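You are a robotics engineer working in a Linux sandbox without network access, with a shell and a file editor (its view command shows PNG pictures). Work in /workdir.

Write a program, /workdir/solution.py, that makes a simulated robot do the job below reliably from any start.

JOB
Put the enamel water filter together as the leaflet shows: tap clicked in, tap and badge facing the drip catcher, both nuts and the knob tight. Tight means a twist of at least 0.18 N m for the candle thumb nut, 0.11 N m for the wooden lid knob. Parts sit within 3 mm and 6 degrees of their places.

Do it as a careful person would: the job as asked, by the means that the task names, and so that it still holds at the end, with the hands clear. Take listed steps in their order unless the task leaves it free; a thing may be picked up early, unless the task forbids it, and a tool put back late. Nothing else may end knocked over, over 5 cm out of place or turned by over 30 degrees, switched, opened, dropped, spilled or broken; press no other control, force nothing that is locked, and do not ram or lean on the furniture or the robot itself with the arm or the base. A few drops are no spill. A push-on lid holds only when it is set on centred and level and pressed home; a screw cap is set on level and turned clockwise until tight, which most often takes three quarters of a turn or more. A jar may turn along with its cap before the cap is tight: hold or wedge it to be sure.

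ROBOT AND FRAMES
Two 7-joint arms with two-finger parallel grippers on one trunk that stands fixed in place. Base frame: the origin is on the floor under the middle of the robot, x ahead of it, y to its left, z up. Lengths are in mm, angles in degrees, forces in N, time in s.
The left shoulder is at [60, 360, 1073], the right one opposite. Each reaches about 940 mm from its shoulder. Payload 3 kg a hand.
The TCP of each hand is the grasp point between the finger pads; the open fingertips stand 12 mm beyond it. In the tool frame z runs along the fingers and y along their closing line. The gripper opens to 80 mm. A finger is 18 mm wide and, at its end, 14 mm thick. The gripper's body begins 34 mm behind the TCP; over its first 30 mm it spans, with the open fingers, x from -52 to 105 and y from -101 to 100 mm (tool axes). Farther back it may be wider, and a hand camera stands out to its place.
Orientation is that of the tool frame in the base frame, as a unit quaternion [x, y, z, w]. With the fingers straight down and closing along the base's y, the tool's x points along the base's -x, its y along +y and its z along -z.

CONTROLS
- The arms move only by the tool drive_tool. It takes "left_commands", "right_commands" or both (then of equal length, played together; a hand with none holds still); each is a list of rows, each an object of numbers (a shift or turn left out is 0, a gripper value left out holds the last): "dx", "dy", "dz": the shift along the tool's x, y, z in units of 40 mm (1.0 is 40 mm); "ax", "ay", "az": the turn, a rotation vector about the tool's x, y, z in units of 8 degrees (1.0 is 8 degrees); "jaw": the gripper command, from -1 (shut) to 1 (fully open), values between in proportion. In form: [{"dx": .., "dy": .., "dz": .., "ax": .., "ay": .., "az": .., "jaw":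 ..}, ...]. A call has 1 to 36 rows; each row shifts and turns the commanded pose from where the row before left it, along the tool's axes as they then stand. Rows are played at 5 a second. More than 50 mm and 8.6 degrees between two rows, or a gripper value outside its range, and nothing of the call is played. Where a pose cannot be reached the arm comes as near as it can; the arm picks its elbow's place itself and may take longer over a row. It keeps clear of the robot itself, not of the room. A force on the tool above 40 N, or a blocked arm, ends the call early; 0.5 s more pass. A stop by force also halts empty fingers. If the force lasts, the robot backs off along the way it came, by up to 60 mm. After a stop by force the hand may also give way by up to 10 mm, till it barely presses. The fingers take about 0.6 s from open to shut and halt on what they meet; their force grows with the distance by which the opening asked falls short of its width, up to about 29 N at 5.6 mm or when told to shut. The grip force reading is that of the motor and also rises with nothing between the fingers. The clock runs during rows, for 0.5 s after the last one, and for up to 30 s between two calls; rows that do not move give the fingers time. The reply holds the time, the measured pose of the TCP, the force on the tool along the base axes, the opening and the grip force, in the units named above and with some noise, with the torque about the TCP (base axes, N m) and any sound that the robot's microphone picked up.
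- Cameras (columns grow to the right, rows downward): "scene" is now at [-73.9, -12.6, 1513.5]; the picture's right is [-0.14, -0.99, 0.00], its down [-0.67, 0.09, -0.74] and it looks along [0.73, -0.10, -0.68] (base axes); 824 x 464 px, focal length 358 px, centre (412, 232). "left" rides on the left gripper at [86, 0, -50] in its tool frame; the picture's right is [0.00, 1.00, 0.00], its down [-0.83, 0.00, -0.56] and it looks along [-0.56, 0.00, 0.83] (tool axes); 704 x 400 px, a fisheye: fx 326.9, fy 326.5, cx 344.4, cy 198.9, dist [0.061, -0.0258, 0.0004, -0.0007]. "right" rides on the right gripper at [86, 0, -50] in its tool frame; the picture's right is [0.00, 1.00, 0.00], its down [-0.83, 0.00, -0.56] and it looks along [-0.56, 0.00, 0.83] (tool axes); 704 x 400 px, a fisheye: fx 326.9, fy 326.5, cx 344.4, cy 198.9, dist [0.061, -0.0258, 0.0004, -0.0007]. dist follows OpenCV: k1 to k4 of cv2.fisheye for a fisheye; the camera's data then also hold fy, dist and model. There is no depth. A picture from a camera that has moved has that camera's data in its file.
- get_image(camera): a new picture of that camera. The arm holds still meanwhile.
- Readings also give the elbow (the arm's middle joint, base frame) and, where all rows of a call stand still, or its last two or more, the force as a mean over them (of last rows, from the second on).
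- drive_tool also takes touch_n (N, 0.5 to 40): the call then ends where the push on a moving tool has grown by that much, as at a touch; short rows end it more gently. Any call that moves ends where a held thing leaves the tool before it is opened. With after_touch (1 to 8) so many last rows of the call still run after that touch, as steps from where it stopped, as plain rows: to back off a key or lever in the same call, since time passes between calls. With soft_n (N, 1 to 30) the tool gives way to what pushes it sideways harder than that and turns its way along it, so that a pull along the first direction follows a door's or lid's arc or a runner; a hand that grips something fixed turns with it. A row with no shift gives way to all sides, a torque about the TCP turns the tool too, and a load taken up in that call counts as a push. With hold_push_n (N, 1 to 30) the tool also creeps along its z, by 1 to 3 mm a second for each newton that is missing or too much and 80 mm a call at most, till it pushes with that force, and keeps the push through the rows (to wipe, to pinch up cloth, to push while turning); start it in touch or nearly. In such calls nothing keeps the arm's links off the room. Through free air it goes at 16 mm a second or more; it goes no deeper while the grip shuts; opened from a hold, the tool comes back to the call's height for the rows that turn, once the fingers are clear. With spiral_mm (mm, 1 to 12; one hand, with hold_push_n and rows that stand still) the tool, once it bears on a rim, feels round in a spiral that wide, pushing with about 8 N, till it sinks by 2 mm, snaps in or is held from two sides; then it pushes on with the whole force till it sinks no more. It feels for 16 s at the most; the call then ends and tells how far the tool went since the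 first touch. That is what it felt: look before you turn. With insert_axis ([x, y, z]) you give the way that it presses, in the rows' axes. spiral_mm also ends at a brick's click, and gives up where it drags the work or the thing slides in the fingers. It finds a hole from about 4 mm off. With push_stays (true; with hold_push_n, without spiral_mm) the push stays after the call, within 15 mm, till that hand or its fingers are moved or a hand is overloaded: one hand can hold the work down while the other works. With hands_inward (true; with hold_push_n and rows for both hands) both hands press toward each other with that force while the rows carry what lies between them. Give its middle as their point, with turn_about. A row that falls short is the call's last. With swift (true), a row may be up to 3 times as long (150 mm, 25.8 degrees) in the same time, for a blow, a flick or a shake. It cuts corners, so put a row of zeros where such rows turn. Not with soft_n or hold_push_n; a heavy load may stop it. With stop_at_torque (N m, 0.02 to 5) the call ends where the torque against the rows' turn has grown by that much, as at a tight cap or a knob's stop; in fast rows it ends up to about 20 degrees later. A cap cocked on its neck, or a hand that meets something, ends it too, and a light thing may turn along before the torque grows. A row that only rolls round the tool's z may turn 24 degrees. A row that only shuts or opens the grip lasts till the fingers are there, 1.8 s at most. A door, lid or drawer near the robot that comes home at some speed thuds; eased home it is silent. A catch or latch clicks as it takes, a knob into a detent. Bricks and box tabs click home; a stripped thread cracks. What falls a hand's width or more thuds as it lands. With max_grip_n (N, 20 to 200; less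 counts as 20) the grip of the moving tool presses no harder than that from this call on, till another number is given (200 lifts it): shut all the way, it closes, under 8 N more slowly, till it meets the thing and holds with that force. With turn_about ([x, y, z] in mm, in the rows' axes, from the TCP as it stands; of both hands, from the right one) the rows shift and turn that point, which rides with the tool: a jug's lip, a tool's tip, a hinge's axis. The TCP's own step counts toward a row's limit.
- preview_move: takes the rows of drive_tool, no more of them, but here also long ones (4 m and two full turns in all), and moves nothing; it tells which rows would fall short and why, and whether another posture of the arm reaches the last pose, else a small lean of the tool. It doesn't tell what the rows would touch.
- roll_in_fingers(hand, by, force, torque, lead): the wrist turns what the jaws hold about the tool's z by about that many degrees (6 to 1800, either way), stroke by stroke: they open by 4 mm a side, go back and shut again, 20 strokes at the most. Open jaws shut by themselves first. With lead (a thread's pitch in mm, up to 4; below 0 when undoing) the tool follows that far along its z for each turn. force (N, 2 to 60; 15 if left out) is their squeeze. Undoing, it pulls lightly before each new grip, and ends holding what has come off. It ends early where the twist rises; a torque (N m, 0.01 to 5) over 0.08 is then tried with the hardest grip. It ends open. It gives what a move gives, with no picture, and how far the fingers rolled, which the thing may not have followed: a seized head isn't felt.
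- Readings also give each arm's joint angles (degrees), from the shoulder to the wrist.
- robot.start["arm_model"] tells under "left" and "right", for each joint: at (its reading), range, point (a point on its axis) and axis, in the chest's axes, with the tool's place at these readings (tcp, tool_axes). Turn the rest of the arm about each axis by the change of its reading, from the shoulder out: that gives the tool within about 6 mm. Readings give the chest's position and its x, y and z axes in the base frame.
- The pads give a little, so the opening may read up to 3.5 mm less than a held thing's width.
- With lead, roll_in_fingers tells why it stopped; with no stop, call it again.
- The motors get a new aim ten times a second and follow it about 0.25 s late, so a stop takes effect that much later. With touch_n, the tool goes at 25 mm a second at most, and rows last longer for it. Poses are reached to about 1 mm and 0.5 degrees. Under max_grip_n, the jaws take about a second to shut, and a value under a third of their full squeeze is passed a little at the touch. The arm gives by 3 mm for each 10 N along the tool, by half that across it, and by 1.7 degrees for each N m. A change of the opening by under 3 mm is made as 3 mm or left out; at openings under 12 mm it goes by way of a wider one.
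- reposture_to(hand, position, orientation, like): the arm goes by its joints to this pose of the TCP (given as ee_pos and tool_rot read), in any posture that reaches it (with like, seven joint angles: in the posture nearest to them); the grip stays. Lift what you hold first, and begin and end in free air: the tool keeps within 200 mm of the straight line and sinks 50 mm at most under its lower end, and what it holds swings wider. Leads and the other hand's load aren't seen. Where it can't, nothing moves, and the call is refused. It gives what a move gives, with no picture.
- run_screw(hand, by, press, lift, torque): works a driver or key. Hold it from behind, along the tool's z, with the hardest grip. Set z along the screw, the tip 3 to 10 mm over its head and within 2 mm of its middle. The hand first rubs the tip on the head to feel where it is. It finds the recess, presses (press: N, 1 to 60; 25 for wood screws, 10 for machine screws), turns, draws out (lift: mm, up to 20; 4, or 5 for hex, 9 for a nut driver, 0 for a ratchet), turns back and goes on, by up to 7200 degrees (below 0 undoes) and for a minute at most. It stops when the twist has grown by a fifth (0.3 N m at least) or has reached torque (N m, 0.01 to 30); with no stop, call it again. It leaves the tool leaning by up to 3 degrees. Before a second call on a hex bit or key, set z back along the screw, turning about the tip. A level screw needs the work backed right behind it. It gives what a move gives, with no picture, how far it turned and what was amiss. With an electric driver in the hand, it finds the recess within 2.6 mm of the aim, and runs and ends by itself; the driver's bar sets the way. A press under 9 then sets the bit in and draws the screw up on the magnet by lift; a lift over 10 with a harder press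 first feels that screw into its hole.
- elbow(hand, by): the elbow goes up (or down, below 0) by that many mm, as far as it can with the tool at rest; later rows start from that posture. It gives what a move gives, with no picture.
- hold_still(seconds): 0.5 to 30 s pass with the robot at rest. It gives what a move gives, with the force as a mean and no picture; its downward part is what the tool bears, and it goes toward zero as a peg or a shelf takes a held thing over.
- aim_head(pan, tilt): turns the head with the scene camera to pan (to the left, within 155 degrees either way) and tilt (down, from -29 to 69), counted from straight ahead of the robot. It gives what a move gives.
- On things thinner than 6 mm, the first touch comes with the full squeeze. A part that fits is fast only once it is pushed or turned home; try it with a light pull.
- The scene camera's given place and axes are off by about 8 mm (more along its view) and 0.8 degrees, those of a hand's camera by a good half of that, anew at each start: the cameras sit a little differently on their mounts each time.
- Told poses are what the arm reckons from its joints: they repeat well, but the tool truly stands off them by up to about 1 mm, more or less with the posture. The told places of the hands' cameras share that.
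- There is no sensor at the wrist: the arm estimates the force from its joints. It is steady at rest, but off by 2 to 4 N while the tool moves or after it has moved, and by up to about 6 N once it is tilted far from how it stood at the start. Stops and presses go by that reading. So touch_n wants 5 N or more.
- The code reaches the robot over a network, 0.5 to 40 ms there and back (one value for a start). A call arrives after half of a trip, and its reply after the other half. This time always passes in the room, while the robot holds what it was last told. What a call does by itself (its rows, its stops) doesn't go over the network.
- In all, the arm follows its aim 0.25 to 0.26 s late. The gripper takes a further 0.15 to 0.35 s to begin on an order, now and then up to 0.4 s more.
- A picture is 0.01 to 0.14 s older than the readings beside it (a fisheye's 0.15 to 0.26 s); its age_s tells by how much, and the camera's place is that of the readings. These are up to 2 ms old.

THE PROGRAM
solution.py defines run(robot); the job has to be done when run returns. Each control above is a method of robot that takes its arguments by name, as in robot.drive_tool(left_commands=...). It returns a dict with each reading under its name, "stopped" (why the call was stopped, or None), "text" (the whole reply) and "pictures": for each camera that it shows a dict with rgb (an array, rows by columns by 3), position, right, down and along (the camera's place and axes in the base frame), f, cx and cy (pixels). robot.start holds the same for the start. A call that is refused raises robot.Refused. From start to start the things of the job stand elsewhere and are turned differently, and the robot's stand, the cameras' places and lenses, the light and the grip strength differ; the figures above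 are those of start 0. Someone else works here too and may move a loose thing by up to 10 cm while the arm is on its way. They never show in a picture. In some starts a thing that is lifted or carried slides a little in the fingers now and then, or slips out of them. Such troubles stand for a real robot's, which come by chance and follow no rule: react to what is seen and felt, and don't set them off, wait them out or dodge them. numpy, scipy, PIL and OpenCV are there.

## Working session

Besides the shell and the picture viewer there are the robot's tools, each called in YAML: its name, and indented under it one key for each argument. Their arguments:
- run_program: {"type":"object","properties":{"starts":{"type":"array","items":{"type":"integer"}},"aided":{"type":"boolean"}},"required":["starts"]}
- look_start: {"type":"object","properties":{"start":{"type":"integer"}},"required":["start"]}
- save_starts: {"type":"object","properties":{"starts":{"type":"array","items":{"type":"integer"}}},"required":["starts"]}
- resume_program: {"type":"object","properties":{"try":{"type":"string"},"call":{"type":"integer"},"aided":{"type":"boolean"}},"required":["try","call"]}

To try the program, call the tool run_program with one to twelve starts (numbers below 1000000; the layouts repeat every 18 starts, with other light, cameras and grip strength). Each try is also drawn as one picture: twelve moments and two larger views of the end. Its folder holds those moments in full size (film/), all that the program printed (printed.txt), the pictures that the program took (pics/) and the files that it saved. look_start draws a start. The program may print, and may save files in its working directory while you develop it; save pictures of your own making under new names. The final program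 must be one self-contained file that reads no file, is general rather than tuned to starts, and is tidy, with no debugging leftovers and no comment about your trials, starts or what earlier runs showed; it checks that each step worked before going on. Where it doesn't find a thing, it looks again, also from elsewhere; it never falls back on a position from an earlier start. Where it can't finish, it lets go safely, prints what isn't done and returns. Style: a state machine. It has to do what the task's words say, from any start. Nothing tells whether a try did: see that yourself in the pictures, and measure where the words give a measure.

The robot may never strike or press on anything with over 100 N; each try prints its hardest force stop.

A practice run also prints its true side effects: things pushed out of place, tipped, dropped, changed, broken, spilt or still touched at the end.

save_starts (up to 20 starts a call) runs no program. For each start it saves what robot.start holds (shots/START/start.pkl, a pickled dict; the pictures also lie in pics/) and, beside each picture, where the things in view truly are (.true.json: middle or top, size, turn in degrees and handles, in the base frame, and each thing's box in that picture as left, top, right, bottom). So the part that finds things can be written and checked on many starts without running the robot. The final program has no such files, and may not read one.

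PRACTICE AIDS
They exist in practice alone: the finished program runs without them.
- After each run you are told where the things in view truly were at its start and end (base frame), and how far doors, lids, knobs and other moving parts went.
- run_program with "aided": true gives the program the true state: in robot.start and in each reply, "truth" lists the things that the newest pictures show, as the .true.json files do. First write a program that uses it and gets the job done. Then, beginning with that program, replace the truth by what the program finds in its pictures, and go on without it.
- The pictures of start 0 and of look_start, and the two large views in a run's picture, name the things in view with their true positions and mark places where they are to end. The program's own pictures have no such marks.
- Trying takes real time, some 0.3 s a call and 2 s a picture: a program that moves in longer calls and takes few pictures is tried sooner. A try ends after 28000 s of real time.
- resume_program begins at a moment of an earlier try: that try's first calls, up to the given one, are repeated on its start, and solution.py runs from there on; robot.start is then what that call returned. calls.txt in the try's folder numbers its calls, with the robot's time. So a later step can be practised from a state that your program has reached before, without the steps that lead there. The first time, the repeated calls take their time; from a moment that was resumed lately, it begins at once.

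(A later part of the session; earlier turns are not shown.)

```bash
cd /workdir && cat src/h_job.py
```

```text
# ---------------------------------------------------------------- the job

THREAD_PITCH = 1.25
TIGHT = 0.3
TIPPED = Pose([-25, 0, 0], turn(Y, -8)) @ Pose([25, 0, 0])


class Job(Worker):
    """The state machine: each state does a piece of its step, checks it and gives the next state."""

    def __init__(self, robot):
        super().__init__(robot)
        self.troubles = (Setback, robot.Refused)
        self.target, self.tight = None, set()

    def run(self):
        state, visits, setbacks = self.take_stock, collections.Counter(), collections.Counter()
        while state:
            name = state.__name__
            visits[name] += 1
            try:
                state = state()
            except self.troubles as trouble:
                print(f"{name}: {trouble}")
                setbacks[name] += 1
                state = self.recover
            if setbacks[name] > 4 or visits[name] > 30:
                state = self.give_up()

    def take_stock(self):
        for shift in ([0, 0, 0], [-40, -70, 30], [30, 60, -20]):
            missing = self.scene.take_stock(self.survey(shift))
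            if not missing:
                return self.place_stand
        raise Setback("cannot find the " + ", ".join(part.kind.name for part in missing))

    def place_stand(self):
        """Draws the stand, by the inside of its frame, to where both hands reach over it."""
        stand = self.scene.stand
        if self.scene.catcher.placed or (self.target and stand.pose.distance_to(self.target) < 12):
            return self.place_catcher
        target = self.target = self.planner.stand_target()
        blocking = self.planner.in_way(target)
        if blocking:
            if not any(self.relay(part, target, self.arms) for part in blocking if part.kind not in (TAP, REST)):
                raise Setback("there is no room for the stand")
            return self.place_stand
        plan = self.planner.transfer(stand, [(0, target)], TABLE + HOVER)
        if not plan:
            raise Setback("no hand reaches the stand")
        if self.reach_for(stand, plan):
            arm = plan.arm
            arm.jaws(80)
            if not 60 < arm.opening < 74:
                raise Setback("the fingers are not in the stand's frame")
            drawn = arm.move(target @ plan.grip, speed=SLOW)
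            stand.pose = Pose.level(at_height((arm.pose @ plan.grip.inverse()).p, TABLE), target.yaw)
            arm.jaws(STAND.gape)
            arm.way_out = arm.aim.shifted(Z * 90)
            if not drawn:
                raise Setback("the stand has caught on something")
            self.back_off(arm)
            self.locate(stand, arm)
        return self.place_stand

    def confirm(self, part, view, within=3.0):
        """Checks in a picture that a part sits in its place; if not, it counts as loose again."""
        scene = self.scene
        base = scene.sight(part.base, [view])
        found = scene.sight(part, [view], spread=(3, 3, 2, 2, 2, 0 if part.kind.round else 3))
        pose = part.pose
        if found.good:
            off = found.pose.p - (base.pose if base.good else part.base.pose)(part.place.p)
            sits = flat(off) < within and abs(off[2]) < 3.5 and found.pose.tilt < 3.5
            pose = Pose.level(found.pose.p if not sits else at_height(found.pose.p, part.goal.p[2]), found.pose.yaw)
        part.set(pose, found.good and sits)
        if not found.good:
            raise Setback(f"the {part.kind.name} does not show in its place")
        return part.placed

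    def put(self, arm, part, place, near):
        """Aligns the load from near mm above its place and lowers it there."""
        for nudge in (0 * Z, *heading(np.array([0, 180, 90, 270])) * 1.8):
            target = self.align(arm, part.base, place, near).shifted(nudge)
            arm.settle(target.shifted(Z * near))
            if self.lower(arm, target, 5 if place.p[2] < part.place.p[2] + 7.5 else 0) < 3.5:
                return
            self.go(arm, target.shifted(Z * near), speed=CREEP)
        raise Setback(f"the {part.kind.name} does not go down into its place")

    def set_on(self, part, places, hover, near):
        """Carries a part over its base, sets it down in one of the places and lets go of it."""
        arm, place = self.bring(part, places, hover)
        self.put(arm, part, place, near - place.p[2])
        self.let_go(arm, part.goal @ Pose.level(0 * Z, place.yaw), True)
        arm.way_out = arm.aim.shifted(Z * max(hover - place.p[2], 45))
        self.back_off(arm)

    def place_catcher(self):
        """Sets the catcher into the frame, near edge first, which keeps the hand off the seat."""
        catcher = self.scene.catcher
        if catcher.placed:
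            return self.place_tank
        places = [(0, catcher.place @ TIPPED @ Pose.level(0 * Z, yaw)) for yaw in (0, 180)]
        self.set_on(catcher, places, 50, 34)
        self.confirm(catcher, self.view_filter(self.scene.stand, 130, 70))
        return self.place_catcher

    def facing(self, pot):
        """By how many degrees the pot's mark is turned away from the catcher."""
        return wrap(pot.pose.yaw - self.scene.stand.pose.yaw)

    def place_pot(self, pot, wanted, within):
        """Sets a pot on its base or turns it there; tells whether it already sat as wanted."""
        if pot.placed and abs(self.facing(pot) - wanted) < 2.5:
            return True
        base = pot.base
        aim = self.scene.stand.pose.yaw + wanted - base.pose.yaw
        places = [(0 if miss == 0 else 8 + abs(miss) / 30, pot.place @ Pose.level(0 * Z, aim + miss))
                  for miss in (0, 30, -30, 60, -60, 90, -90, 135, -135, 180)]
        hover = base.kind.height + 14
        self.set_on(pot, places, hover, hover - 3)
        views = [self.view_filter(pot, yaw=yaw * self.busy.sign) for yaw in (-25, 15)]
        if self.confirm(pot, views[-1], within) and not self.scene.find_yaw(pot, views):
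            print(f"the mark of the {pot.kind.name} is not on the near side")
        return False

    def place_tank(self):
        if self.scene.tap.placed or self.place_pot(self.scene.tank, 1.0, 2.5):
            return self.fit_tap
        return self.place_tank

    def hold_tank(self, helper, arm, pose):
        """Takes the tank by its far rim, clear of the other arm at that pose."""
        tank, theirs = self.scene.tank, arm.body(pose, arm.opening)

        def apart(grip):
            ours = helper.body(tank.pose @ grip, TANK.gape)
            gaps = np.linalg.norm(ours[:, None, :3] - theirs[:, :3], axis=-1) - ours[:, 3:] - theirs[:, 3]
            return gaps.min() > 25

        grips = [grip for grip in TANK.grips if 10 < helper.sign * azimuth(grip.p) < 50 and apart(grip)]
        plan = self.planner.transfer(tank, [(0, tank.pose)], tank.pose.p[2], grips, [helper])
        if not plan or not self.reach_for(tank, plan):
            raise Setback("the second hand cannot hold the tank")
        helper.jaws(0)
        if not helper.grips(TANK):
            raise Setback("the fingers did not close on the tank")

    def push_home(self, arm, along):
        """Pushes in small steps till the tap snaps in, then eases off; tells whether it has."""
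        arm.rest()
        free = arm.force @ along
        arm.move(arm.aim.shifted(along * 26), speed=FEEL, touch_n=8)
        for _ in range(20):
            if "snap" in arm.sounds or free - arm.force @ along > 26:
                break
            arm.move(arm.aim.shifted(along * 1.2), speed=FEEL)
        for _ in range(20):
            if free - arm.force @ along < 5:
                break
            arm.move(arm.aim.shifted(-along * 1.0), speed=FEEL)
        return "snap" in arm.sounds

    def fit_tap(self):
        scene = self.scene
        tap, tank = scene.tap, scene.tank
        if tap.placed:
            return self.place_chamber
        arm, _ = self.bring(tap, [(0, tap.place.shifted(-X * 36))], 0)
        helper, along = self.other(arm), tank.pose.R[:, 0]
        self.hold_tank(helper, arm, tap.goal @ arm.hold.inverse())
        for nudge in ([0, 0, 0], [0, 0, 3], [0, 0, -3], [0, 0, 6], [0, 3, 0], [0, -3, 0], [0, 0, 9]):
            self.go(arm, arm.way_out, arm.way_out.shifted([0, 40 * arm.sign, 30]), speed=SLOW)
            socket = scene.sight(tank, [self.look(arm)], TANK.mark, (0.5, 2, 2, 0, 0, 0))
            target = ((socket.pose if socket.good else tank.pose) @ tap.place @ arm.hold.inverse()).shifted(nudge)
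            self.go(arm, target.shifted(-along * 36), speed=SLOW)
            arm.settle(target.shifted(-along * 22))
            arm.sounds = ""
            if self.push_home(arm, along):
                break
        else:
            raise Setback("the tap does not click in")
        self.let_go(arm, tap.goal, True)
        arm.way_out = arm.aim @ Pose(-Z * 70)
        self.back_off(arm)
        helper.jaws(TANK.gape)
        self.back_off(helper)
        if "pop" in arm.sounds:
            raise Setback("the tap has come out again")
        view = self.view_filter(tank, arm=arm)
        scene.follow(scene.stand, [view])
        self.confirm(tank, view)
        if scene.sight(tap, [view], spread=(2, 2, 1, 0, 0, 2)).support < 0.4:
            tap.set(Pose.level(at_height(tap.pose.p, TABLE)), False)
            raise Setback("the tap does not show in its socket")
        return self.place_tank

    def place_chamber(self):
        if self.scene.seals[0].placed or self.place_pot(self.scene.chamber, 1.5, 3.0):
            return self.place_seals
        return self.place_chamber

    def thread_on(self, part, heights):
        """Lets a part down a rod of the chamber to one of these heights; gives a view of the result."""
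        places = [((z - heights[0]) / 4, pose) for z in heights for pose in spins(Pose(at_height(part.place.p, z)))]
        self.set_on(part, places, POT_HEIGHT + 12, ROD_TOP + 7)
        return self.view_filter(part.base, 20, 60)

    def place_seals(self):
        for seal in self.scene.seals:
            if not seal.placed:
                view = self.thread_on(seal, (83, 91, 97))
                face = seal.pose(10 * heading(np.arange(0, 360, 10.0)) + Z * SEAL.height)
                if view.sample(view.masks[RED], view.project(face)).mean() < 0.45:
                    seal.set(seal.pose, False)
                    raise Setback("the candle seal is not round its rod")
        return self.place_candles

    def place_candles(self):
        for candle in self.scene.candles:
            if not candle.placed and not self.confirm(candle, self.thread_on(candle, (24, 32)), 4):
                raise Setback("the filter candle is not down on its seal")
        return self.fit_nuts

    def screw_down(self, arm, part, travel):
        """Turns a nut or knob that rests travel mm over its place till it is tight.

        The hand pushes down meanwhile, so that what lies below does not turn along.
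        """
        kind, turned, stops = part.kind, 0.0, 0
        axis = at_height(part.pose.p, part.goal.p[2] + kind.grips[0].p[2])
        for _ in range(int(travel / THREAD_PITCH * 360 / 280) + 8):
            if arm.opening > kind.width + 4:
                point = axis + Z * max(travel - THREAD_PITCH * turned / 360, 0)
                arm.settle(hand(point, arm.mid_yaw(point) + 140))
                arm.jaws(0)
                if not arm.grips(kind):
                    raise Setback(f"the fingers did not close on the {kind.name}")
            roll = arm.roll(arm.pose)
            free = arm.play([{"az": 1.25}] * max(int((roll + 140) / 10), 1), hold_push_n=13, stop_at_torque=TIGHT)
            stroke = roll - arm.roll(arm.pose)
            turned, stops = turned + stroke, 0 if free else 1 + stops * (stroke < 30)
            arm.jaws(kind.width + 10)
            arm.aim = arm.pose
            if stops == 2:
                return
        raise Setback(f"the {kind.name} does not get tight")

    def screw_on(self, part, top, travel):
        """Screws a part onto a thread that ends at top in its base's frame."""
        if not part.placed:
            upright = [grip for grip in part.kind.grips if grip.R[2, 2] < -0.999]
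            places = [(0, pose) for pose in spins(part.place.shifted(Z * travel))]
            arm, place = self.bring(part, places, part.base.kind.height + 10, upright)
            self.put(arm, part, place, top + 7 - place.p[2])
            part.set(Pose(at_height(part.pose.p, part.goal.p[2])), True)
            arm.load = None
        else:
            arm, travel = self.busy, 0
            arm.jaws(part.kind.width + 10)
            self.travel(arm, hand(part.pose.p + Z * 50, arm.mid_yaw(part.pose.p)))
            arm.way_out = arm.aim
        self.screw_down(arm, part, travel)
        self.back_off(arm)
        self.tight.add(part)

    def fit_nuts(self):
        for nut in self.scene.nuts:
            if nut not in self.tight:
                self.screw_on(nut, ROD_TOP, 7)
        return self.place_lid

    def place_lid(self):
        lid = self.scene.lid
        if lid.placed:
            return self.fit_knob
        self.scene.follow(lid.base, [self.view_filter(lid.base)])
        self.set_on(lid, [(0, pose) for pose in spins(lid.place)], POT_HEIGHT + 14, POT_HEIGHT + 11)
        self.confirm(lid, self.view_filter(lid, 60, 35))
        return self.place_lid

    def fit_knob(self):
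        if self.scene.knob not in self.tight:
            self.screw_on(self.scene.knob, LID.height, 4)
        return self.inspect

    def inspect(self):
        scene = self.scene
        self.view_filter(scene.knob, 130, 30)
        for arm in self.arms:
            self.park(arm)
        print("The water filter is put together.")

    def clear_hands(self):
        """Gets both hands out of the work and puts down what they hold."""
        for arm in sorted(self.arms, key=lambda arm: not arm.load):
            if arm.way_out:
                if not arm.load:
                    arm.jaws(STAND.gape if arm.opening > 60 else arm.opening + 20)
                arm.aim = arm.pose
                self.back_off(arm)
        for arm in self.arms:
            if arm.load:
                self.discard(arm)

    def recover(self):
        self.clear_hands()
        return self.take_stock

    def give_up(self):
        with contextlib.suppress(*self.troubles):
            self.clear_hands()
        for arm in self.arms:
            with contextlib.suppress(*self.troubles):
                self.park(arm)
        screwed = (NUT, KNOB)
        left = [part.kind.name for part in self.scene.parts
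                if part.base and not (part in self.tight if part.kind in screwed else part.placed)]
        print("Not done: " + ", ".join(left))


def run(robot):
    Job(robot).run()
```

```bash
cd /workdir && cat src/b_view.py
```

```text
# ---------------------------------------------------------------- pictures

CAMERA_ON_TOOL = np.array([86.0, 0.0, -50.0])
CELL = 3.0
GRID = np.stack(np.meshgrid(np.arange(470, 1050, CELL), np.arange(-780, 780, CELL), TABLE, indexing="ij"), -1)[:, :, 0]
DARK, LIGHT, RED, BLUE, TEAL, WOOD, PALE, ANY = range(8)
CHANNELS = np.array([[-.33, -.33, -.33], [.33, .33, .33], [1, -.5, -.5], [-.7, -.3, 1],
                     [-1, .6, .4], [1, 0, -1], [1, 0, 0], [0, 0, 0]], np.float32)
HUES = {RED: (2, 15, 0.45), WOOD: (25, 14, 0.3), BLUE: (225, 22, 0.35), TEAL: (178, 22, 0.18)}


class Lens:
    """What has been learnt about one hand camera: its mount and its colour cast."""

    def __init__(self):
        self.mount = np.zeros(6)
        self.gains = np.ones(3, np.float32)


class View:
    """One picture of a hand camera, with the tool's pose and opening at that moment."""

    def __init__(self, picture, lens, tool, opening):
        self.rgb = np.asarray(picture["rgb"], np.float32)
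        self.lens, self.tool, self.opening = lens, tool, opening
        u, _, vt = np.linalg.svd(np.array([picture[k] for k in ("right", "down", "along")], float))
        self.seat = Pose(CAMERA_ON_TOOL, tool.R.T @ (u @ vt).T)
        self.focal = np.array([picture["f"], picture.get("fy", picture["f"])], float)
        self.centre = np.array([picture["cx"], picture["cy"]], float)
        self.dist = np.array(picture["dist"], float)
        self.size = np.array(self.rgb.shape[1::-1])

    def masks(self):
        """How much each pixel looks like each colour, from 0 to 1; the fingers look like none."""
        hsv = cv2.cvtColor(cv2.GaussianBlur(self.rgb * self.lens.gains, (0, 0), 0.8), cv2.COLOR_RGB2HSV)
        hue, saturation, value = cv2.split(hsv)
        masks = {colour: np.clip((width - np.abs(wrap(hue - middle))) / 4, 0, 1) * (value > 25)
                 * np.clip((saturation - least) / 0.1, 0, 1)
                 for colour, (middle, width, least) in HUES.items()}
        around = cv2.morphologyEx(value, cv2.MORPH_CLOSE, np.ones((25, 25), np.uint8))
        dark = np.clip((0.82 - value / (around + 1)) / 0.25, 0, 1) * (saturation < 0.45)
        masks[DARK] = cv2.morphologyEx(dark, cv2.MORPH_CLOSE, np.ones((7, 7), np.uint8))
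        masks[PALE] = (cv2.blur(saturation, (5, 5)) < 0.085) & (value > 40)
        coarse = np.stack(np.meshgrid(*[np.arange(1.5, side, 4) for side in self.size]), -1)
        seen = cv2.resize(self.sees(self.pose.p + 500 * self.rays(coarse)).astype(np.uint8), self.size)
        return {colour: (mask * seen).astype(np.float32) for colour, mask in masks.items()}

    def overhead(self, colour, height):
        """A colour's mask as seen from straight above, on a level plane over the table."""
        return self.sample(self.masks[colour], self.project(GRID + Z * height))

    def balance(self):
        """Sets the lens's gains so that the table comes out grey."""
        patch = np.stack(np.meshgrid(np.arange(560, 950, 8), np.arange(-400, 600, 8), TABLE), -1)[:, :, 0]
        colours = self.sample(self.rgb, self.project(patch))[self.sees(patch)]
        table = np.median(colours[np.ptp(colours, axis=1) < 0.25 * colours.max(1)], 0)
        self.lens.gains = (table.mean() / table).astype(np.float32)

    @property
    def pose(self):
        return self.tool @ self.seat @ Pose(self.lens.mount[:3], turn(self.lens.mount[3:]))

    def _stretch(self, angle):
        k, a = self.dist, angle * angle
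        return 1 + a * (k[0] + a * (k[1] + a * (k[2] + a * k[3])))

    def project(self, points):
        q = self.pose.inverse()(points)
        r = np.maximum(np.hypot(q[..., 0], q[..., 1]), 1e-9)
        angle = np.minimum(np.arctan2(r, q[..., 2]), 1.5)
        return self.centre + self.focal * q[..., :2] * (angle * self._stretch(angle) / r)[..., None]

    def rays(self, pixels):
        xy = (np.asarray(pixels, float) - self.centre) / self.focal
        r = angle = np.linalg.norm(xy, axis=-1)
        for _ in range(8):
            angle = r / self._stretch(angle)
        local = np.concatenate([unit(xy) * np.sin(angle)[..., None], np.cos(angle)[..., None]], -1)
        return local @ self.pose.R.T

    def on_plane(self, pixels, z):
        rays, eye = self.rays(pixels), self.pose.p
        return eye + rays * ((z - eye[2]) / np.minimum(rays[..., 2], -1e-3))[..., None]

    def sample(self, image, pixels):
        grid = np.asarray(pixels, np.float32)
        rows = grid.reshape(-1, grid.shape[-2], 2)
        out = cv2.remap(image, rows, None, cv2.INTER_LINEAR, borderMode=cv2.BORDER_REPLICATE)
        return out.reshape(grid.shape[:-1] + image.shape[2:])

    def sees(self, points, screens=()):
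        """Which points are in the picture, behind no finger and no cup (foot, radius, height)."""
        points = np.asarray(points, float)
        pixels, eye = self.project(points), self.pose.p
        seen = np.all((pixels > 3) & (pixels < self.size - 4), -1)
        seen &= np.linalg.norm((pixels - self.centre) / self.focal, axis=-1) < 1.08
        to_tool = self.tool.inverse()
        start, span = to_tool(eye), (points - eye) @ self.tool.R
        span = np.where(np.abs(span) < 1e-9, 1e-9, span)
        half = self.opening / 2
        for side in (1, -1):
            for low, high in (([-10.5, half - 1.5, -9], [10.5, half + 17, 13.5]),
                              ([-13, half + 3, -36], [13, half + 30, -5]), ([-20, 0, -90], [20, 103, -33])):
                ends = (np.array([low, high]) * [1, side, 1] - start) / span[..., None, :]
                enter, leave = ends.min(-2).max(-1), ends.max(-2).min(-1)
                seen &= ~((enter < leave) & (enter < 1) & (leave > 0))
        span = points - eye
        rise = np.where(np.abs(span[..., 2]) < 1e-9, 1e-9, span[..., 2])
        for foot, radius, height in screens:
            off = eye - foot
            a, b = dot(span[..., :2], span[..., :2]) + 1e-9, span[..., :2] @ off[:2]
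            root = b * b - a * (off[:2] @ off[:2] - radius ** 2)
            near, far = ((-b + s * np.sqrt(np.maximum(root, 0))) / a for s in (-1, 1))
            floor = -off[2] / rise
            hidden = (near < floor) & (floor < far) & (0 < floor) & (floor < 0.99)
            for share in (near, far):
                hidden |= (np.abs(off[2] + share * rise - height / 2) < height / 2) & (0 < share) & (share < 0.99)
            seen &= ~(hidden & (root > 0))
        return seen


# ---------------------------------------------------------------- edge models

class Shape:
    """The edges of a part in its own frame.

    An outline lies between two faces and counts where just one of them shows. A mark
    lies on one face. The named colour channel is higher inside the edge than outside.
    cups (foot, radius, height) are the part's upright round walls, which hide what is behind them.
    """

    def __init__(self, *cups):
        self.rows, self.cups = np.zeros((0, 15)), cups

    def screens(self, pose):
        return [(pose(foot), radius, height) for foot, radius, height in self.cups]

    def _add(self, points, tangents, first, second, fillet, channel, outline):
        vectors = np.broadcast_arrays(points, unit(tangents), first, second)
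        numbers = np.tile([fillet, channel, outline], (len(points), 1))
        self.rows = np.vstack([self.rows, np.hstack(vectors + (numbers,))])
        return self

    @staticmethod
    def _circle(radius, z, count):
        out = heading(np.arange(count) * 360.0 / count)
        return out * radius + Z * z, np.cross(Z, out), out

    def rim(self, radius, z, up, channel, fillet=0.0, count=48):
        """Outline of a cylinder's upper (up=1) or lower (up=-1) end."""
        points, tangents, out = self._circle(radius - fillet, z - up * fillet, count)
        return self._add(points, tangents, up * Z, out, fillet, channel, True)

    def ring(self, radius, z, outward, channel, fillet=0.0, count=48):
        """A circle seen from above; its outside is outward (1) or inward (-1)."""
        points, tangents, out = self._circle(radius, z, count)
        return self._add(points, tangents, Z, outward * out, fillet, channel, False)

    @staticmethod
    def _line(a, b, step):
        a, b = np.array(a, float), np.array(b, float)
        count = max(2, round(np.linalg.norm(b - a) / step))
        return a + np.outer((np.arange(count) + 0.5) / count, b - a), b - a

    def rod(self, a, b, radius, channel, step=3.0):
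        """Both flanks of a round bar."""
        points, tangent = self._line(a, b, step)
        for side in (1, -1):
            self._add(points, side * tangent, 0 * Z, 0 * Z, radius, channel, False)
        return self

    def mark(self, a, b, face, outward, channel, step=3.0):
        return self._add(*self._line(a, b, step), face, outward, 0.0, channel, False)

    def loop(self, points, faces, channel):
        """A closed mark through points that run anticlockwise as seen from the faces' side."""
        tangents = np.roll(points, -1, 0) - np.roll(points, 1, 0)
        return self._add(points, tangents, faces, unit(np.cross(tangents, faces)), 0.0, channel, False)

    def box(self, low, high, channel, fillet=0.0, step=4.0, skip=()):
        """Outline of a box, without the edges of the faces in skip, given as (axis, side)."""
        ends = np.array([np.add(low, fillet), np.subtract(high, fillet)])
        for along, sides in itertools.product(range(3), itertools.product((0, 1), repeat=2)):
            faces = list(zip([k for k in range(3) if k != along], sides))
            if any(face in skip for face in faces):
                continue
            a, b = ends.copy()
            for axis, side in faces:
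                a[axis] = b[axis] = ends[side, axis]
            normals = [np.eye(3)[axis] * (2 * side - 1) for axis, side in faces]
            self._add(*self._line(a, b, step), *normals, fillet, channel, True)
        return self

    def join(self, other, pose=Pose([0, 0, 0])):
        rows = other.rows.copy()
        rows[:, :12] = (rows[:, :12].reshape(-1, 3) @ pose.R.T).reshape(-1, 12)
        rows[:, :3] += pose.p
        self.rows = np.vstack([self.rows, rows])
        return self

    def contour(self, eye):
        """Points, outward normals and channels of the edges as seen from eye (own frame)."""
        points, tangents, first, second = (self.rows[:, k:k + 3] for k in (0, 3, 6, 9))
        fillet, channel, outline = self.rows[:, 12], self.rows[:, 13], self.rows[:, 14] > 0
        sight = unit(eye - points)
        a, b = dot(first, sight), dot(second, sight)
        shown = np.where(outline, a * b < 0, (a > 0.12) | ~first.any(1))
        normals = unit(np.cross(tangents, sight))
        hint = np.where(outline[:, None], first + second, second)
        normals *= np.where(dot(normals, hint) < 0, -1, 1)[:, None]
        across = np.cross(tangents, normals)
        lean = fillet / np.maximum(np.abs(dot(across, eye - points)), fillet + 1e-6)
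        across *= np.sign(dot(across, sight))[:, None]
        touch = normals * np.sqrt(1 - lean ** 2)[:, None] + across * lean[:, None]
        points = points + touch * fillet[:, None]
        return points[shown], normals[shown], channel[shown].astype(int)


class Match:
    """The edges of a shape found in one view, each within reach pixels of its model point.

    Where the shape is nearer than the fingers, pixels count as they would at the fingers.
    """

    def __init__(self, shape, pose, view, reach, screens=()):
        points, normals, channel = shape.contour(pose.inverse()(view.pose.p))
        if pose is not view.tool:
            seen = view.sees(pose(points), [*screens, *shape.screens(pose)])
            points, normals, channel = points[seen], normals[seen], channel[seen]
        self.view, self.expected = view, len(points)
        self.points, self.pixels, self.normals = np.zeros((0, 3)), np.zeros((0, 2)), np.zeros((0, 2))
        if not self.expected:
            return
        pixels = view.project(pose(points))
        along = np.cross(normals @ pose.R.T, unit(pose(points) - view.pose.p))
        tangent = unit(view.project(pose(points) + 0.1 * along) - pixels)
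        outward = tangent[:, ::-1] * [1, -1]
        outward *= np.sign(dot(outward, view.project(pose(points + 0.1 * normals)) - pixels))[:, None]
        outward *= np.maximum(100 / np.linalg.norm(pose(points) - view.pose.p, axis=1), 1)[:, None]
        steps = np.arange(-reach - 2.0, reach + 2.1, 0.5)
        line = pixels[:, None] + steps[None, :, None] * outward[:, None]
        strips = [view.sample(view.rgb, line + s * tangent[:, None]) for s in (-1, 0, 1)]
        colours = np.mean(strips, 0) * view.lens.gains
        fall = -2 * ndimage.gaussian_filter1d(colours, 1.4, axis=1, order=1, mode="nearest")
        strength = np.where((channel == ANY)[:, None], np.linalg.norm(fall, axis=2) / 1.7,
                            dot(fall, CHANNELS[channel][:, None]))
        score = strength * np.exp(-0.5 * (steps / (reach + 1.0)) ** 2)
        peaks = (strength >= np.roll(strength, 1, 1)) & (strength >= np.roll(strength, -1, 1))
        score[~peaks | (np.abs(steps) > reach)] = 0
        best, each = np.clip(score.argmax(1), 1, len(steps) - 2), np.arange(len(points))
        before, peak, after = (strength[each, best + k] for k in (-1, 0, 1))
        offset = steps[best] + 0.25 * (before - after) / np.minimum(before - 2 * peak + after, -1e-6)
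        found = (score.max(1) > 0) & (peak > 1.5 + 0.012 * colours.mean((1, 2)))
        self.points, self.normals = points[found], (outward / dot(outward, outward)[:, None])[found]
        self.pixels = (pixels + offset[:, None] * outward)[found]

    def errors(self, pose):
        return dot(self.view.project(pose(self.points)) - self.pixels, self.normals)

    def slopes(self, pose, about):
        """How the errors change as the shape is nudged: shifted, and turned about a point."""
        points = pose(self.points)
        pixels = self.view.project(points[:, None] + 0.01 * np.vstack([np.zeros(3), np.eye(3)]))
        shift = dot(pixels[:, 1:] - pixels[:, :1], self.normals[:, None]) / 0.01
        return np.hstack([shift, np.radians(np.cross(points - about, shift))])


class Fit:
    """A fitted pose; support is the share of the expected edge points that lie on an edge."""

    def __init__(self, pose, matches):
        self.pose = pose
        self.expected = sum(m.expected for m in matches)
        self.hits = sum(int(np.sum(np.abs(m.errors(pose)) < 1.2)) for m in matches)
        self.support = self.hits / max(self.expected, 1)
        self.merit = self.hits - 0.5 * self.expected

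    @property
    def good(self):
        return self.support > 0.6 and self.hits >= 12


def robust_step(slopes, errors, scale, values, spread):
    """One Gauss-Newton step that makes little of errors beyond scale."""
    weighted = slopes / (1 + (errors / scale) ** 2)[:, None]
    prior = 1 / np.asarray(spread, float) ** 2
    return -np.linalg.solve(weighted.T @ slopes + np.diag(prior), weighted.T @ errors + prior * values)


SLIDE = (50, 50, 0, 0, 0, 0)
SLIDE_TURN = (50, 50, 0, 0, 0, 50)


def fit(shape, pose, views, spread=SLIDE, reaches=(10, 5, 2.5, 2), screens=(), frame=None):
    """Moves pose until the shape's edges lie on those of the views.

    spread tells how far each shift (mm) and turn (degrees) in frame is likely to go; 0 holds it.
    """
    frame = frame or Pose(pose.p)
    free, step, matches = np.flatnonzero(spread), np.zeros(6), []
    for reach in reaches:
        matches = [Match(shape, pose.nudged(step, frame), view, reach, screens) for view in views]
        if sum(len(m.points) for m in matches) < 6:
            break
        for scale in (reach, reach / 2, reach / 4):
            moved = pose.nudged(step, frame)
            slopes = np.vstack([m.slopes(moved, frame(step[:3])) for m in matches])
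            slopes = (slopes.reshape(-1, 3) @ frame.R).reshape(-1, 6)[:, free]
            errors = np.concatenate([m.errors(moved) for m in matches])
            step[free] += robust_step(slopes, errors, scale, step[free], np.array(spread)[free])
    return Fit(pose.nudged(step, frame), matches)
```

```bash
cd /workdir && cat src/d_find.py; cat dev/debug.py dev/x2.py dev/snap.py; ls runs | tail -8; head -30 runs/038*/printed.txt | cut -c1-250
```

```text
# ---------------------------------------------------------------- finding parts

@functools.cache
def stencil(region, yaw):
    """A patch's region, turned by yaw, as a filter that takes the mean over it."""
    x, y = np.meshgrid(*[np.arange(-70, 71) * CELL] * 2, indexing="ij")
    c, s, _ = heading(yaw)
    inside = region(c * x + s * y, c * y - s * x)
    reach = np.abs(np.argwhere(inside) - 70).max()
    return (inside / inside.sum())[70 - reach:71 + reach, 70 - reach:71 + reach].astype(np.float32)


def guesses(kind, view, count):
    """The poses on the table at which the kind's colour patches suit a view best."""
    planes = [(weight * view.overhead(colour, height), region) for colour, height, weight, region in kind.patches]
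    scores = np.array([sum(cv2.filter2D(plane, -1, stencil(region, yaw), borderType=cv2.BORDER_CONSTANT)
                           for plane, region in planes) for yaw in kind.yaws])
    for _ in range(count):
        k, i, j = np.unravel_index(scores.argmax(), scores.shape)
        if scores[k, i, j] < 0.35:
            return
        yield Pose.level(GRID[i, j], kind.yaws[k])
        near = int(np.clip(kind.radius / 2, 15, 40) / CELL)
        alike = np.abs(wrap(np.array(kind.yaws) - kind.yaws[k])) < 20
        scores[alike, max(i - near, 0):i + near + 1, max(j - near, 0):j + near + 1] = 0


def find_mark(kind, pose, views, screens):
    """Fits a pot's yaw by its mark. Where none shows, the mark is taken to be on the hidden side."""
    yaws = np.arange(0, 360, 4)
    poses = [Pose.level(pose.p, yaw) for yaw in yaws]
    matches = [[Match(kind.mark, p, view, 4, screens) for view in views] for p in poses]
    merits = np.array([sum(len(m.points) - 0.5 * m.expected for m in each) for each in matches])
    merits += 0.1 * ndimage.gaussian_filter1d(merits, 8, mode="wrap")
    peaks = np.flatnonzero(merits == ndimage.maximum_filter1d(merits, 5, mode="wrap"))
    fits = [fit(kind.mark, poses[k], views, (1, 1, 0, 0, 0, 5), (5, 3, 2), screens)
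            for k in peaks[np.argsort(-merits[peaks])][:5]]
    best = max(fits, key=lambda found: found.merit)
    best.pose = Pose.level(pose.p, best.pose.yaw)
    return best


def landmarks(views):
    """Sightings (part, view, its pose in that view alone) of the plainest parts, each seen often."""
    sightings = []
    for kind in (TANK, LID, STAND, CANDLE, SEAL, NUT, KNOB):
        seen = {}
        for view in views:
            for guess in guesses(kind, view, 3):
                found = fit(kind.shape, guess, [view], kind.spread, (8, 6, 4, 2))
                if found.good and found.hits >= 20:
                    part = next((p for p in seen if p.pose.distance_to(found.pose) < 28), None) or Part(kind)
                    part.pose = part.pose or found.pose
                    seen.setdefault(part, {})[view] = found.pose
        sightings += [(part, *item) for part in seen if len(seen[part]) >= 3 for item in seen[part].items()]
    return sightings


def calibrate(sightings):
    """Fits the cameras' mounts to the sightings and to the hands' own open pads.

    Each view may also be off a little by itself, as the told poses of an arm are.
    """
    parts = list({part: None for part, _, _ in sightings})
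    views = list({view: None for _, view, _ in sightings})
    lenses = list({view.lens: None for view in views})
    blocks = {item: slice(6 * k, 6 * k + 6) for k, item in enumerate(lenses + parts + views)}
    spread = np.concatenate([[8, 8, 8, 1, 1, 1]] * len(lenses) + [[0.6] * 3 + [0.04] * 3] * len(views))
    spread = np.insert(spread, 6 * len(lenses), np.concatenate([part.kind.spread for part in parts]) + 1e-4)
    origins = {part: part.pose for part in parts} | {view: view.tool for view in views}
    values = np.zeros(len(spread))

    def equations(part, match):
        view, rows = match.view, np.zeros((len(match.points), len(values)))
        pose = part.pose if part else view.tool
        rows[:, blocks[view.lens]] = -(match.slopes(pose, view.pose.p).reshape(-1, 3) @ view.pose.R).reshape(-1, 6)
        if part:
            rows[:, blocks[part]] = match.slopes(pose, pose.p)
            rows[:, blocks[view]] = -match.slopes(pose, view.tool.p)
        return np.c_[rows, match.errors(pose)]

    for reach in (None, 5, 3, 2):
        matches = [(part, Match(part.kind.shape, part.pose if reach else pose, view, reach or 2))
                   for part, view, pose in sightings]
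        matches += [(None, Match(PADS, view.tool, view, 2 * reach)) for view in views if reach]
        for scale in (reach, reach / 3, 0.5) if reach else (30, 10, 4, 2, 1):
            rows = np.vstack([equations(part, match) for part, match in matches])
            values += robust_step(rows[:, :-1], rows[:, -1], scale, values, spread)
            for lens in lenses:
                lens.mount = values[blocks[lens]].copy()
            for part in parts:
                part.pose = origins[part].nudged(values[blocks[part]])
            for view in views:
                view.tool = origins[view].nudged(values[blocks[view]])


class Scene:
    """All parts as they were last seen, and where the table is bare."""

    def __init__(self):
        self.stand, self.rest = Part(STAND), Part(REST)
        self.catcher, self.tank = Part(CATCHER, self.stand, Pose(FRAME)), Part(TANK, self.stand, Pose(SEAT))
        self.tap = Part(TAP, self.tank, Pose([-118.3, 0, 0]))
        self.chamber = Part(CHAMBER, self.tank, Pose(Z * 110))
        self.seals, self.candles = ([Part(kind, self.chamber, Pose([0, y, z])) for y in (ROD_OFFSET, -ROD_OFFSET)]
                                    for kind, z in ((SEAL, 14), (CANDLE, 24)))
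        self.nuts = [Part(NUT, candle, Pose(Z * CANDLE.height)) for candle in self.candles]
        self.lid = Part(LID, self.chamber, Pose(Z * 113))
        self.knob = Part(KNOB, self.lid, Pose(Z * 40))
        self.parts = [self.tank, self.chamber, self.stand, self.lid, *self.candles, self.knob,
                      *self.nuts, *self.seals, self.catcher, self.tap]
        self.bare = np.zeros(GRID.shape[:2], bool)

    def known(self, *but):
        return [part for part in (*self.parts, self.rest) if part.pose and part not in but]

    def screens(self, *but):
        return [screen for part in self.known(*but) for screen in part.kind.shape.screens(part.pose)]

    def sight(self, part, views, shape=None, spread=None, frame=None):
        """Fits the part near its known pose. Its height may give a little, as the camera's is unsure."""
        spread = spread or (10, 10, 1.5, 0, 0, 0 if part.kind.round else 10)
        nearest = min(view.pose.distance_to(part.pose.shifted(Z * part.kind.height / 2)) for view in views)
        reach = float(np.clip(1800 / nearest, 6, 16))
        return fit(shape or part.kind.shape, part.pose, views, spread, (reach, reach / 2, 3, 2),
                   self.screens(part), frame)

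    def follow(self, part, views, shape=None):
        """Brings the part's pose up to date if it is near where it was; tells whether it is."""
        found = self.sight(part, views, shape)
        if found.good:
            part.pose = Pose.level(at_height(found.pose.p, part.pose.p[2]), found.pose.yaw)
        return found.good

    def search(self, part, views, within=np.inf):
        """Seeks the part on the table where no other part is; tells whether it was found."""
        kind, others, screens = part.kind, self.known(part, self.rest), self.screens(part)

        def possible(pose):
            return ((not part.pose or flat(pose.p - part.pose.p) < within)
                    and all(other.gap(kind, pose) > -4 for other in others if not other.stands_on(part)))

        tried, fits = [], []
        for guess in itertools.chain(*[guesses(kind, view, 4) for view in views]):
            if possible(guess) and not any(guess.distance_to(t) < 8 and guess.angle_to(t) < 10 for t in tried):
                tried.append(guess)
                fits.append(fit(kind.shape, guess, views, kind.spread, (10, 5, 3, 2), screens))
        best = max((f for f in fits if f.good and possible(f.pose)), key=lambda f: f.merit, default=None)
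        if best:
            yaw = part.pose.yaw if kind.round and part.pose else best.pose.yaw
            part.set(Pose.level(best.pose.p, yaw), False)
        return bool(best)

    def notice(self, view, *but):
        """Seeks the loose parts that this view should show and does not."""
        for part in self.known(self.rest, *but):
            if not part.placed:
                found = self.sight(part, [view])
                if found.expected >= 30 and found.support < 0.35:
                    self.search(part, [view], 130)

    def find_yaw(self, pot, views):
        """Sets a pot's yaw by its mark; tells whether the mark showed."""
        found = find_mark(pot.kind, pot.pose, views, self.screens(pot))
        pot.pose = found.pose
        return found.hits >= 20 and found.support > 0.5

    def take_stock(self, views):
        """Finds all loose parts in a survey's views; gives those that did not show."""
        first = not self.known()
        if first:
            sightings = landmarks(views)
            if len(sightings) < 10:
                return self.parts
            calibrate(sightings)
        missing = [part for part in self.parts if not part.placed
                   and not (part.pose and self.follow(part, views)) and not self.search(part, views)]
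        pots = [pot for pot in (self.tank, self.chamber) if not pot.placed and pot not in missing]
        if len(pots) == 2:
            poses = [pot.pose for pot in pots]
            poses.sort(key=lambda pose: max(find_mark(CHAMBER, pose, views, ()).merit, 0))
            self.tank.pose, self.chamber.pose = poses
        for pot in pots:
            self.find_yaw(pot, views)
        self.rest.pose = self.rest.pose or self.tap.pose
        self.bare = np.max([view.overhead(PALE, 0) for view in views], 0) > 0.5
        return missing


# ======== debugging aids (development only)
import time as _time
np.set_printoptions(suppress=True, precision=1, linewidth=200)
_NAMES={STAND:'oak filter stand',CATCHER:'drip catcher',TANK:'enamel tank',CHAMBER:'enamel top',TAP:'push-in tap',CANDLE:'filter candle',LID:'enamel lid',SEAL:'candle seal',NUT:'candle thumb nut',KNOB:'wooden lid knob'}
_S={'truth':[],'calls':0,'t':0,'pic':0}
class _Robot:
    def __init__(s,r): s.r=r; s.start=r.start; s.Refused=r.Refused
    def __getattr__(s,n):
        def f(**k):
            _S['calls']+=1
            rep=getattr(s.r,n)(**k)
            if 'time' in rep: _S['t']=rep['time']
            if n=='get_image': _S['truth']=rep.get('truth',[]); _S['pic']=_S['calls']
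            for l in rep['text'].splitlines():
                if l.startswith('heard'): _log('   ',l)
            if rep.get('stopped') and 'as much as was asked' not in rep['stopped'] and 'torque' not in rep['stopped']: _log('    STOP',rep['stopped'][:110])
            return rep
        return f
def _log(*a): print('%4d %4.0f'%(_S['calls'],_S['t']),*a,flush=True)
def _true(kind,pose):
    c=[t for t in _S['truth'] if t['name'].startswith(_NAMES.get(kind,'??'))]
    if not c: return ''
    mid=pose(Z*(42 if kind is TAP else kind.height/2))
    t=min(c,key=lambda t:np.linalg.norm(mid-t['centre']))
    return 'err %s'%(mid-t['centre'])+('' if kind.round and not kind.mark else ' yaw %.1f'%wrap(pose.yaw-t['yaw']-90))+(' tilt %s'%t['tilt'] if t['tilt'] and kind is not TAP else '')
def _hand(p): y,l=hand_angles(p); return '%s yaw %.0f lean %.0f'%(p.p.round(),y,np.linalg.norm(l))
def _wrap(cls,name,after=None,before=None):
    f=getattr(cls,name)
    def g(self,*a,**k):
        if before: before(self,*a,**k)
        r=f(self,*a,**k)
        if after: after(r,self,*a,**k)
        return r
    g.__name__=name; setattr(cls,name,g)
_last=[None]
for _n in 'take_stock place_stand place_catcher place_tank fit_tap place_chamber place_seals place_candles fit_nuts place_lid fit_knob inspect recover'.split():
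    def _b(self,_n=_n):
        if _last[0]!=_n: _log('==',_n)
        _last[0]=_n
    _wrap(Job,_n,before=_b)
_quiet=[0]
_wrap(Scene,'notice',before=lambda *a:_quiet.__setitem__(0,1),after=lambda *a:_quiet.__setitem__(0,0))
_wrap(Scene,'take_stock',before=lambda *a:_quiet.__setitem__(0,1),after=lambda r,s,v:(_quiet.__setitem__(0,0),_log('  stock missing',[p.kind.name for p in r])))
_wrap(Scene,'sight',after=lambda r,s,part,views,*a,**k:_quiet[0] or _log('    see',part.kind.name,'%d/%d'%(r.hits,r.expected),r.pose.p,'tilt %.1f'%r.pose.tilt if r.pose.tilt>.05 else '',_true(part.kind,r.pose)))
_wrap(Scene,'search',after=lambda r,s,part,views,*a:len(views)>1 or _log('    search',part.kind.name,r,part.pose.p,_true(part.kind,part.pose)))
_wrap(Scene,'find_yaw',after=lambda r,s,part,views:_log('    yaw',part.kind.name,r,'%.1f'%part.pose.yaw,_true(part.kind,part.pose)))
_wrap(Planner,'transfer',after=lambda r,s,part,*a,**k:_log('  plan',part.kind.name,*(('%.1f'%r.cost,r.arm.side,_hand(part.pose@r.grip),'->',_hand(r.goal@r.grip)) if r else ('NONE',))))
_wrap(Planner,'stand_target',after=lambda r,s:_log('  target',r.p,round(r.yaw),[p.kind.name for p in s.in_way(r)]))
_wrap(Worker,'lower',after=lambda r,s,arm,*a:_log('   lowered to %.1f above'%r,arm.pose.p,'F',arm.force,'open',arm.opening))
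def _held(r,s,arm,v):
    k=arm.load.kind; g=min(k.grips,key=lambda g:g.distance_to(arm.hold.inverse())+g.angle_to(arm.hold.inverse())); d=arm.hold@g; f=fit(k.held,arm.load.pose,[v],(.01,0,0,0,0,0),(2,),s.scene.screens(arm.load))
    _log('    hold',k.name,r,'%d/%d'%(f.hits,f.expected),d.p,Rotation.from_matrix(d.R).as_rotvec(degrees=True),_true(k,arm.load.pose))
_wrap(Worker,'check_hold',after=_held)
_wrap(Job,'confirm',after=lambda r,s,part,*a:_log('   confirm',part.kind.name,r))
_wrap(Job,'push_home',after=lambda r,s,arm,*a:_log('   pushed',r,arm.pose.p,arm.force))
_wrap(Arm,'play',after=lambda r,s,rows,**k:'stop_at_torque' in k and _log('   stroke',r,'roll %.0f'%s.roll(s.pose),s.pose.p,'F',s.force,'Mz %.2f'%s.torque[2]))
import pickle as _pk
def _keep(r,s):
    with open('views.pkl','ab') as f: _pk.dump(dict(call=_S['calls'],side=s.side,p=s.pose.p,R=s.pose.R,opening=s.opening,joints=s.joints,mount=s.lens.mount,gains=s.lens.gains,truth=_S['truth']),f)
_wrap(Arm,'look',after=_keep)
def _restore(job):
    sc=job.scene; used={}
    for arm in job.arms:
        m,g=_SNAP['lens'][arm.side]; arm.lens.mount,arm.lens.gains=np.array(m),np.array(g,np.float32)
        if arm.side==_SNAP['busy']: job.busy=arm
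    def true(p):
        L=[v for n,v in _SNAP['T'].items() if n.startswith(_NAMES[p.kind])][0]; L=sorted(L,key=lambda t:t[0][2])
        k=used[p.kind]=used.get(p.kind,-1)+1; c,y=L[min(k,len(L)-1)]
        return Pose.level(np.array(c)-Z*(42 if p.kind is TAP else p.kind.height/2),y+90)
    names=dict(catcher=sc.catcher,tank=sc.tank,tap=sc.tap,chamber=sc.chamber,s0=sc.seals[0],s1=sc.seals[1],c0=sc.candles[0],c1=sc.candles[1],n0=sc.nuts[0],n1=sc.nuts[1],lid=sc.lid,knob=sc.knob)
    sc.stand.pose=true(sc.stand); job.target=sc.stand.pose; P=_SNAP['placed']
    if P and P[0].startswith('-'): P=list(names)[:list(names).index(P[0][1:])+1]
    for n,p in names.items():
        if n in P:
            p.set(Pose.level(at_height(true(p).p,p.goal.p[2]),[v for k,v in _SNAP['T'].items() if k.startswith(_NAMES[p.kind])][0][0][1]+90) if n in('tank','chamber','lid') else p.goal,True)
            if p.kind in (NUT,KNOB): job.tight.add(p)
        else: p.pose=true(p); p.pose=Pose(at_height(p.pose.p,TABLE),p.pose.R)
    c,y=_SNAP['T']['tap rest'][0]; sc.rest.pose=Pose.level(at_height(c,TABLE),y+90)@Pose([8,0,0])
    sc.bare=(GRID[...,0]>535)&(GRID[...,1]>-520)
def run(robot):
    r=_Robot(robot)
    if '_SNAP' in globals(): r.start=robot.hold_still(seconds=0.5)
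    job=Job(r)
    try:
        if '_SNAP' in globals():
            _restore(job); first=[job.take_stock]; job.take_stock=lambda:(job.__dict__.pop('take_stock'),job.place_stand)[1]
        experiment(job) if 'experiment' in globals() else job.run()
    finally: _log('end; cpu %.0f s'%_time.process_time())
def _tr(arm,tag=''):
    arm.look(); o=[]
    for t in _S['truth']:
        if t['name'][:10] in('enamel tan','enamel top','enamel lid') and t['centre'][2]>800 or t['centre'][2]>1000: o.append('%s %s %d'%(t['name'][-4:],[int(c) for c in t['centre']],t['yaw']+90))
    _log(tag,*o)
def _spiral(arm,push=10,w=4):
    r=arm.robot.drive_tool(**{arm.side+'_commands':[{}]*3},hold_push_n=push,spiral_mm=w); arm.read(r); arm.aim=arm.pose
    _log('spiral',arm.pose.p,arm.force,[l for l in r['text'].splitlines() if ':' not in l[:22] or 'stop' in l][:3])
def experiment(job):
    nut=job.scene.nuts[0]
    upright=[g for g in NUT.grips if g.R[2,2]<-.999]
    arm,place=job.bring(nut,[(0,p) for p in spins(nut.place.shifted(Z*7))],72+34,upright)
    t=job.align(arm,nut.base,place,12); _log('target',t.p)
    t2=t.shifted([2,1.5,0]); arm.settle(t2.shifted(Z*12)); job.lower(arm,t2,3); _spiral(arm); _tr(arm)
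    axis=t.p; turned=0
    for k in range(8):
        if k:
            p=axis-Z*turned/288; g=hand(p,arm.mid_yaw(p)+140); arm.move(g); arm.settle(g); arm.jaws(0)
        r0=arm.roll(arm.pose); n=int(min(r0+140,5.2*360-turned)/20)
        if n<1: break
        arm.play([{'az':2.5}]*n,hold_push_n=8); turned+=r0-arm.roll(arm.pose); arm.jaws(39); arm.aim=arm.pose; _tr(arm,'turned %d'%turned)
    for k in range(16):
        p=axis-Z*min(turned/288,7.5); g=hand(p,arm.mid_yaw(p)+60); arm.move(g); arm.settle(g); arm.jaws(0)
        arm.play([{}]*4,hold_push_n=15); m0=arm.torque[2]
        arm.play([{'az':.625}]*6+[{}]*4,hold_push_n=15); m1=arm.torque[2]; f=arm.force; turned+=30; z=arm.pose.p[2]
        arm.jaws(39); arm.aim=arm.pose; _tr(arm,'turned %d Mz %.2f %.2f %.2f F %s z %.1f'%(turned,m0,m1,arm.torque[2],f,z))
# snap.py run call  -> code that restores the job's state from the truth seen up to that call
import sys,glob,pickle,numpy as np
d=glob.glob('/workdir/runs/%s*'%sys.argv[1])[0]; lens={}; T={}
with open(d+'/views.pkl','rb') as f:
    while True:
        try: m=pickle.load(f)
        except EOFError: break
        if m['call']>int(sys.argv[2]): break
        lens[m['side']]=(m['mount'].round(2).tolist(),m['gains'].round(3).tolist()); busy=m['side']
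        by={}
        for t in m['truth']: by.setdefault(t['name'],[]).append((list(t['centre']),t['yaw']))
        for n,L in by.items():
            old=T.get(n,[]); two=n in('candle seal','filter candle','candle thumb nut')
            if not two or len(L)==2 or not old: T[n]=L
            elif len(old)==1: T[n]=L+[o for o in old if np.linalg.norm(np.subtract(o[0],L[0][0]))>20]
            else:
                k=int(np.argmin([np.linalg.norm(np.subtract(o[0],L[0][0])) for o in old])); old[k]=L[0]
print('_SNAP=%r'%dict(lens=lens,T=T,busy=busy,placed=sys.argv[3].split(',') if len(sys.argv)>3 else []))
032_start31
032_start32
033_start3
034_start3
035_start3
036_start3
037_start3
038_start3
   0    0   plan thumb nut 4.2 right [ 619. -171.  746.] yaw 78 lean 0 -> [ 709.    5. 1025.] yaw 106 lean 0
   4  590     see thumb nut 60/60 [ 619.3 -170.9  730.4]  err [0.3 0.1 0.4]
   8  597     see thumb nut 60/60 [ 618.9 -170.8  730.7]  err [-0.1  0.2  0.7]
  17  612     hold thumb nut True 46/46 [-0.1 -0.1 -0.6] [-0.2  0.1 -0.2] err [-0.1 -0.6  1. ]
  17  612     see filter candle 61/75 [709.8   5.1 930. ]  err [-0.2  0.1  0. ]
  23  617     hold thumb nut True 43/46 [-0.1 -0.1 -0.8] [-0.2  0.1 -0.2] err [-0.4  0.   0.9]
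  23  617     see filter candle 50/66 [709.5   5.4 930.2]  err [-0.5  0.4  0.2]
  23  617 target [ 709.5    5.3 1024.4]
  28  624    lowered to 6.8 above [ 711.7    7.1 1031.2] F [ 0.2 -1.   0.4] open 29.3
  29  628     STOP stopped in row 3 (right hand): it sank and bears again, or is held from two sides; the commanded pose is now t
  29  628 spiral [ 709.9    4.2 1025.2] [-1.  -1.   0.6] ["right joints allow a turn about the tool's z of: [210.0, -140.0]", 'the right tool went since the first touch: [-1.8, -2.8, -5.9]', 'stopped in row 3 (right hand): it sank and bears again, or
  31  629  tank [710, -36, 856] 1 mber [710, -34, 966] 1  nut [710, 5, 1016] 1
  35  635 turned 159 tank [710, -36, 856] 1 mber [711, -34, 966] 1  nut [710, 5, 1016] 201
  45  654 turned 419 tank [710, -36, 856] 1 mber [710, -34, 966] 1  nut [710, 5, 1015] -61
  55  673 turned 679 tank [710, -36, 856] 0 mber [710, -34, 966] 1  nut [709, 5, 1014] 43
  65  692 turned 959 tank [710, -36, 856] 0 mber [710, -34, 966] 1  nut [709, 5, 1013] 124
  75  712 turned 1219 tank [710, -36, 856] 0 mber [710, -34, 966] 0  nut [709, 5, 1012] 224
  85  732 turned 1499 tank [710, -36, 856] 0 mber [710, -34, 966] 0  nut [709, 5, 1011] -55
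  96  752 turned 1780 tank [710, -36, 856] 0 mber [709, -34, 966] 0  nut [709, 5, 1010] 25
 106  770 turned 1859 tank [710, -36, 856] 0 mber [710, -34, 966] 0  nut [709, 5, 1010] -55
 117  782 turned 1889 Mz -0.03 0.11 0.09 F [-3.8 -4.5 14.2] z 1017.2 tank [710, -36, 856] 0 mber [710, -34, 966] 0  nut [710, 5, 1010] -86
 128  796 turned 1919 Mz 0.08 -0.02 -0.02 F [-2.7 -4.  15.2] z 1015.2 tank [710, -36, 856] 0 mber [710, -34, 966] 0  nut [710, 5, 1010] 245
 139  809 turned 1949 Mz 0.08 0.04 0.08 F [ 1.2  1.1 14.8] z 1015.2 tank [710, -36, 856] 0 mber [710, -34, 966] 0  nut [710, 5, 1010] 215
 150  823 turned 1979 Mz 0.12 0.18 0.12 F [-0.5  0.8 14.7] z 1014.5 tank [710, -36, 856] 0 mber [710, -34, 966] 0  nut [710, 5, 1010] 185
 161  836 turned 2009 Mz 0.12 -0.09 -0.10 F [-2.1 -2.3 14.4] z 1014.9 tank [710, -36, 856] 0 mber [710, -34, 966] 0  nut [709, 5, 1009] 157
 172  850 turned 2039 Mz 0.08 0.02 -0.02 F [-3.6 -3.8 14.8] z 1014.7 tank [710, -36, 856] 0 mber [710, -35, 966] 0  nut [710, 4, 1009] 125
 183  864 turned 2069 Mz 0.01 0.13 0.12 F [-4.  -5.2 15.4] z 1014.2 tank [710, -36, 856] 0 mber [710, -34, 966] 0  nut [710, 5, 1009] 94
 194  877 turned 2099 Mz 0.22 0.21 0.20 F [-0.4 -0.5 14.6] z 1014.6 tank [710, -36, 856] 0 mber [710, -34, 966] 0  nut [710, 5, 1009] 64
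 205  891 turned 2129 Mz 0.18 0.19 0.02 F [ 0.3 -0.5 14.2] z 1014.2 tank [710, -36, 856] 0 mber [710, -34, 966] 0  nut [710, 5, 1009] 35
 216  904 turned 2159 Mz 0.10 0.41 0.16 F [-2.5 -0.6 15.8] z 1014.3 tank [710, -36, 856] 0 mber [710, -34, 966] 0  nut [710, 5, 1009] 6
```

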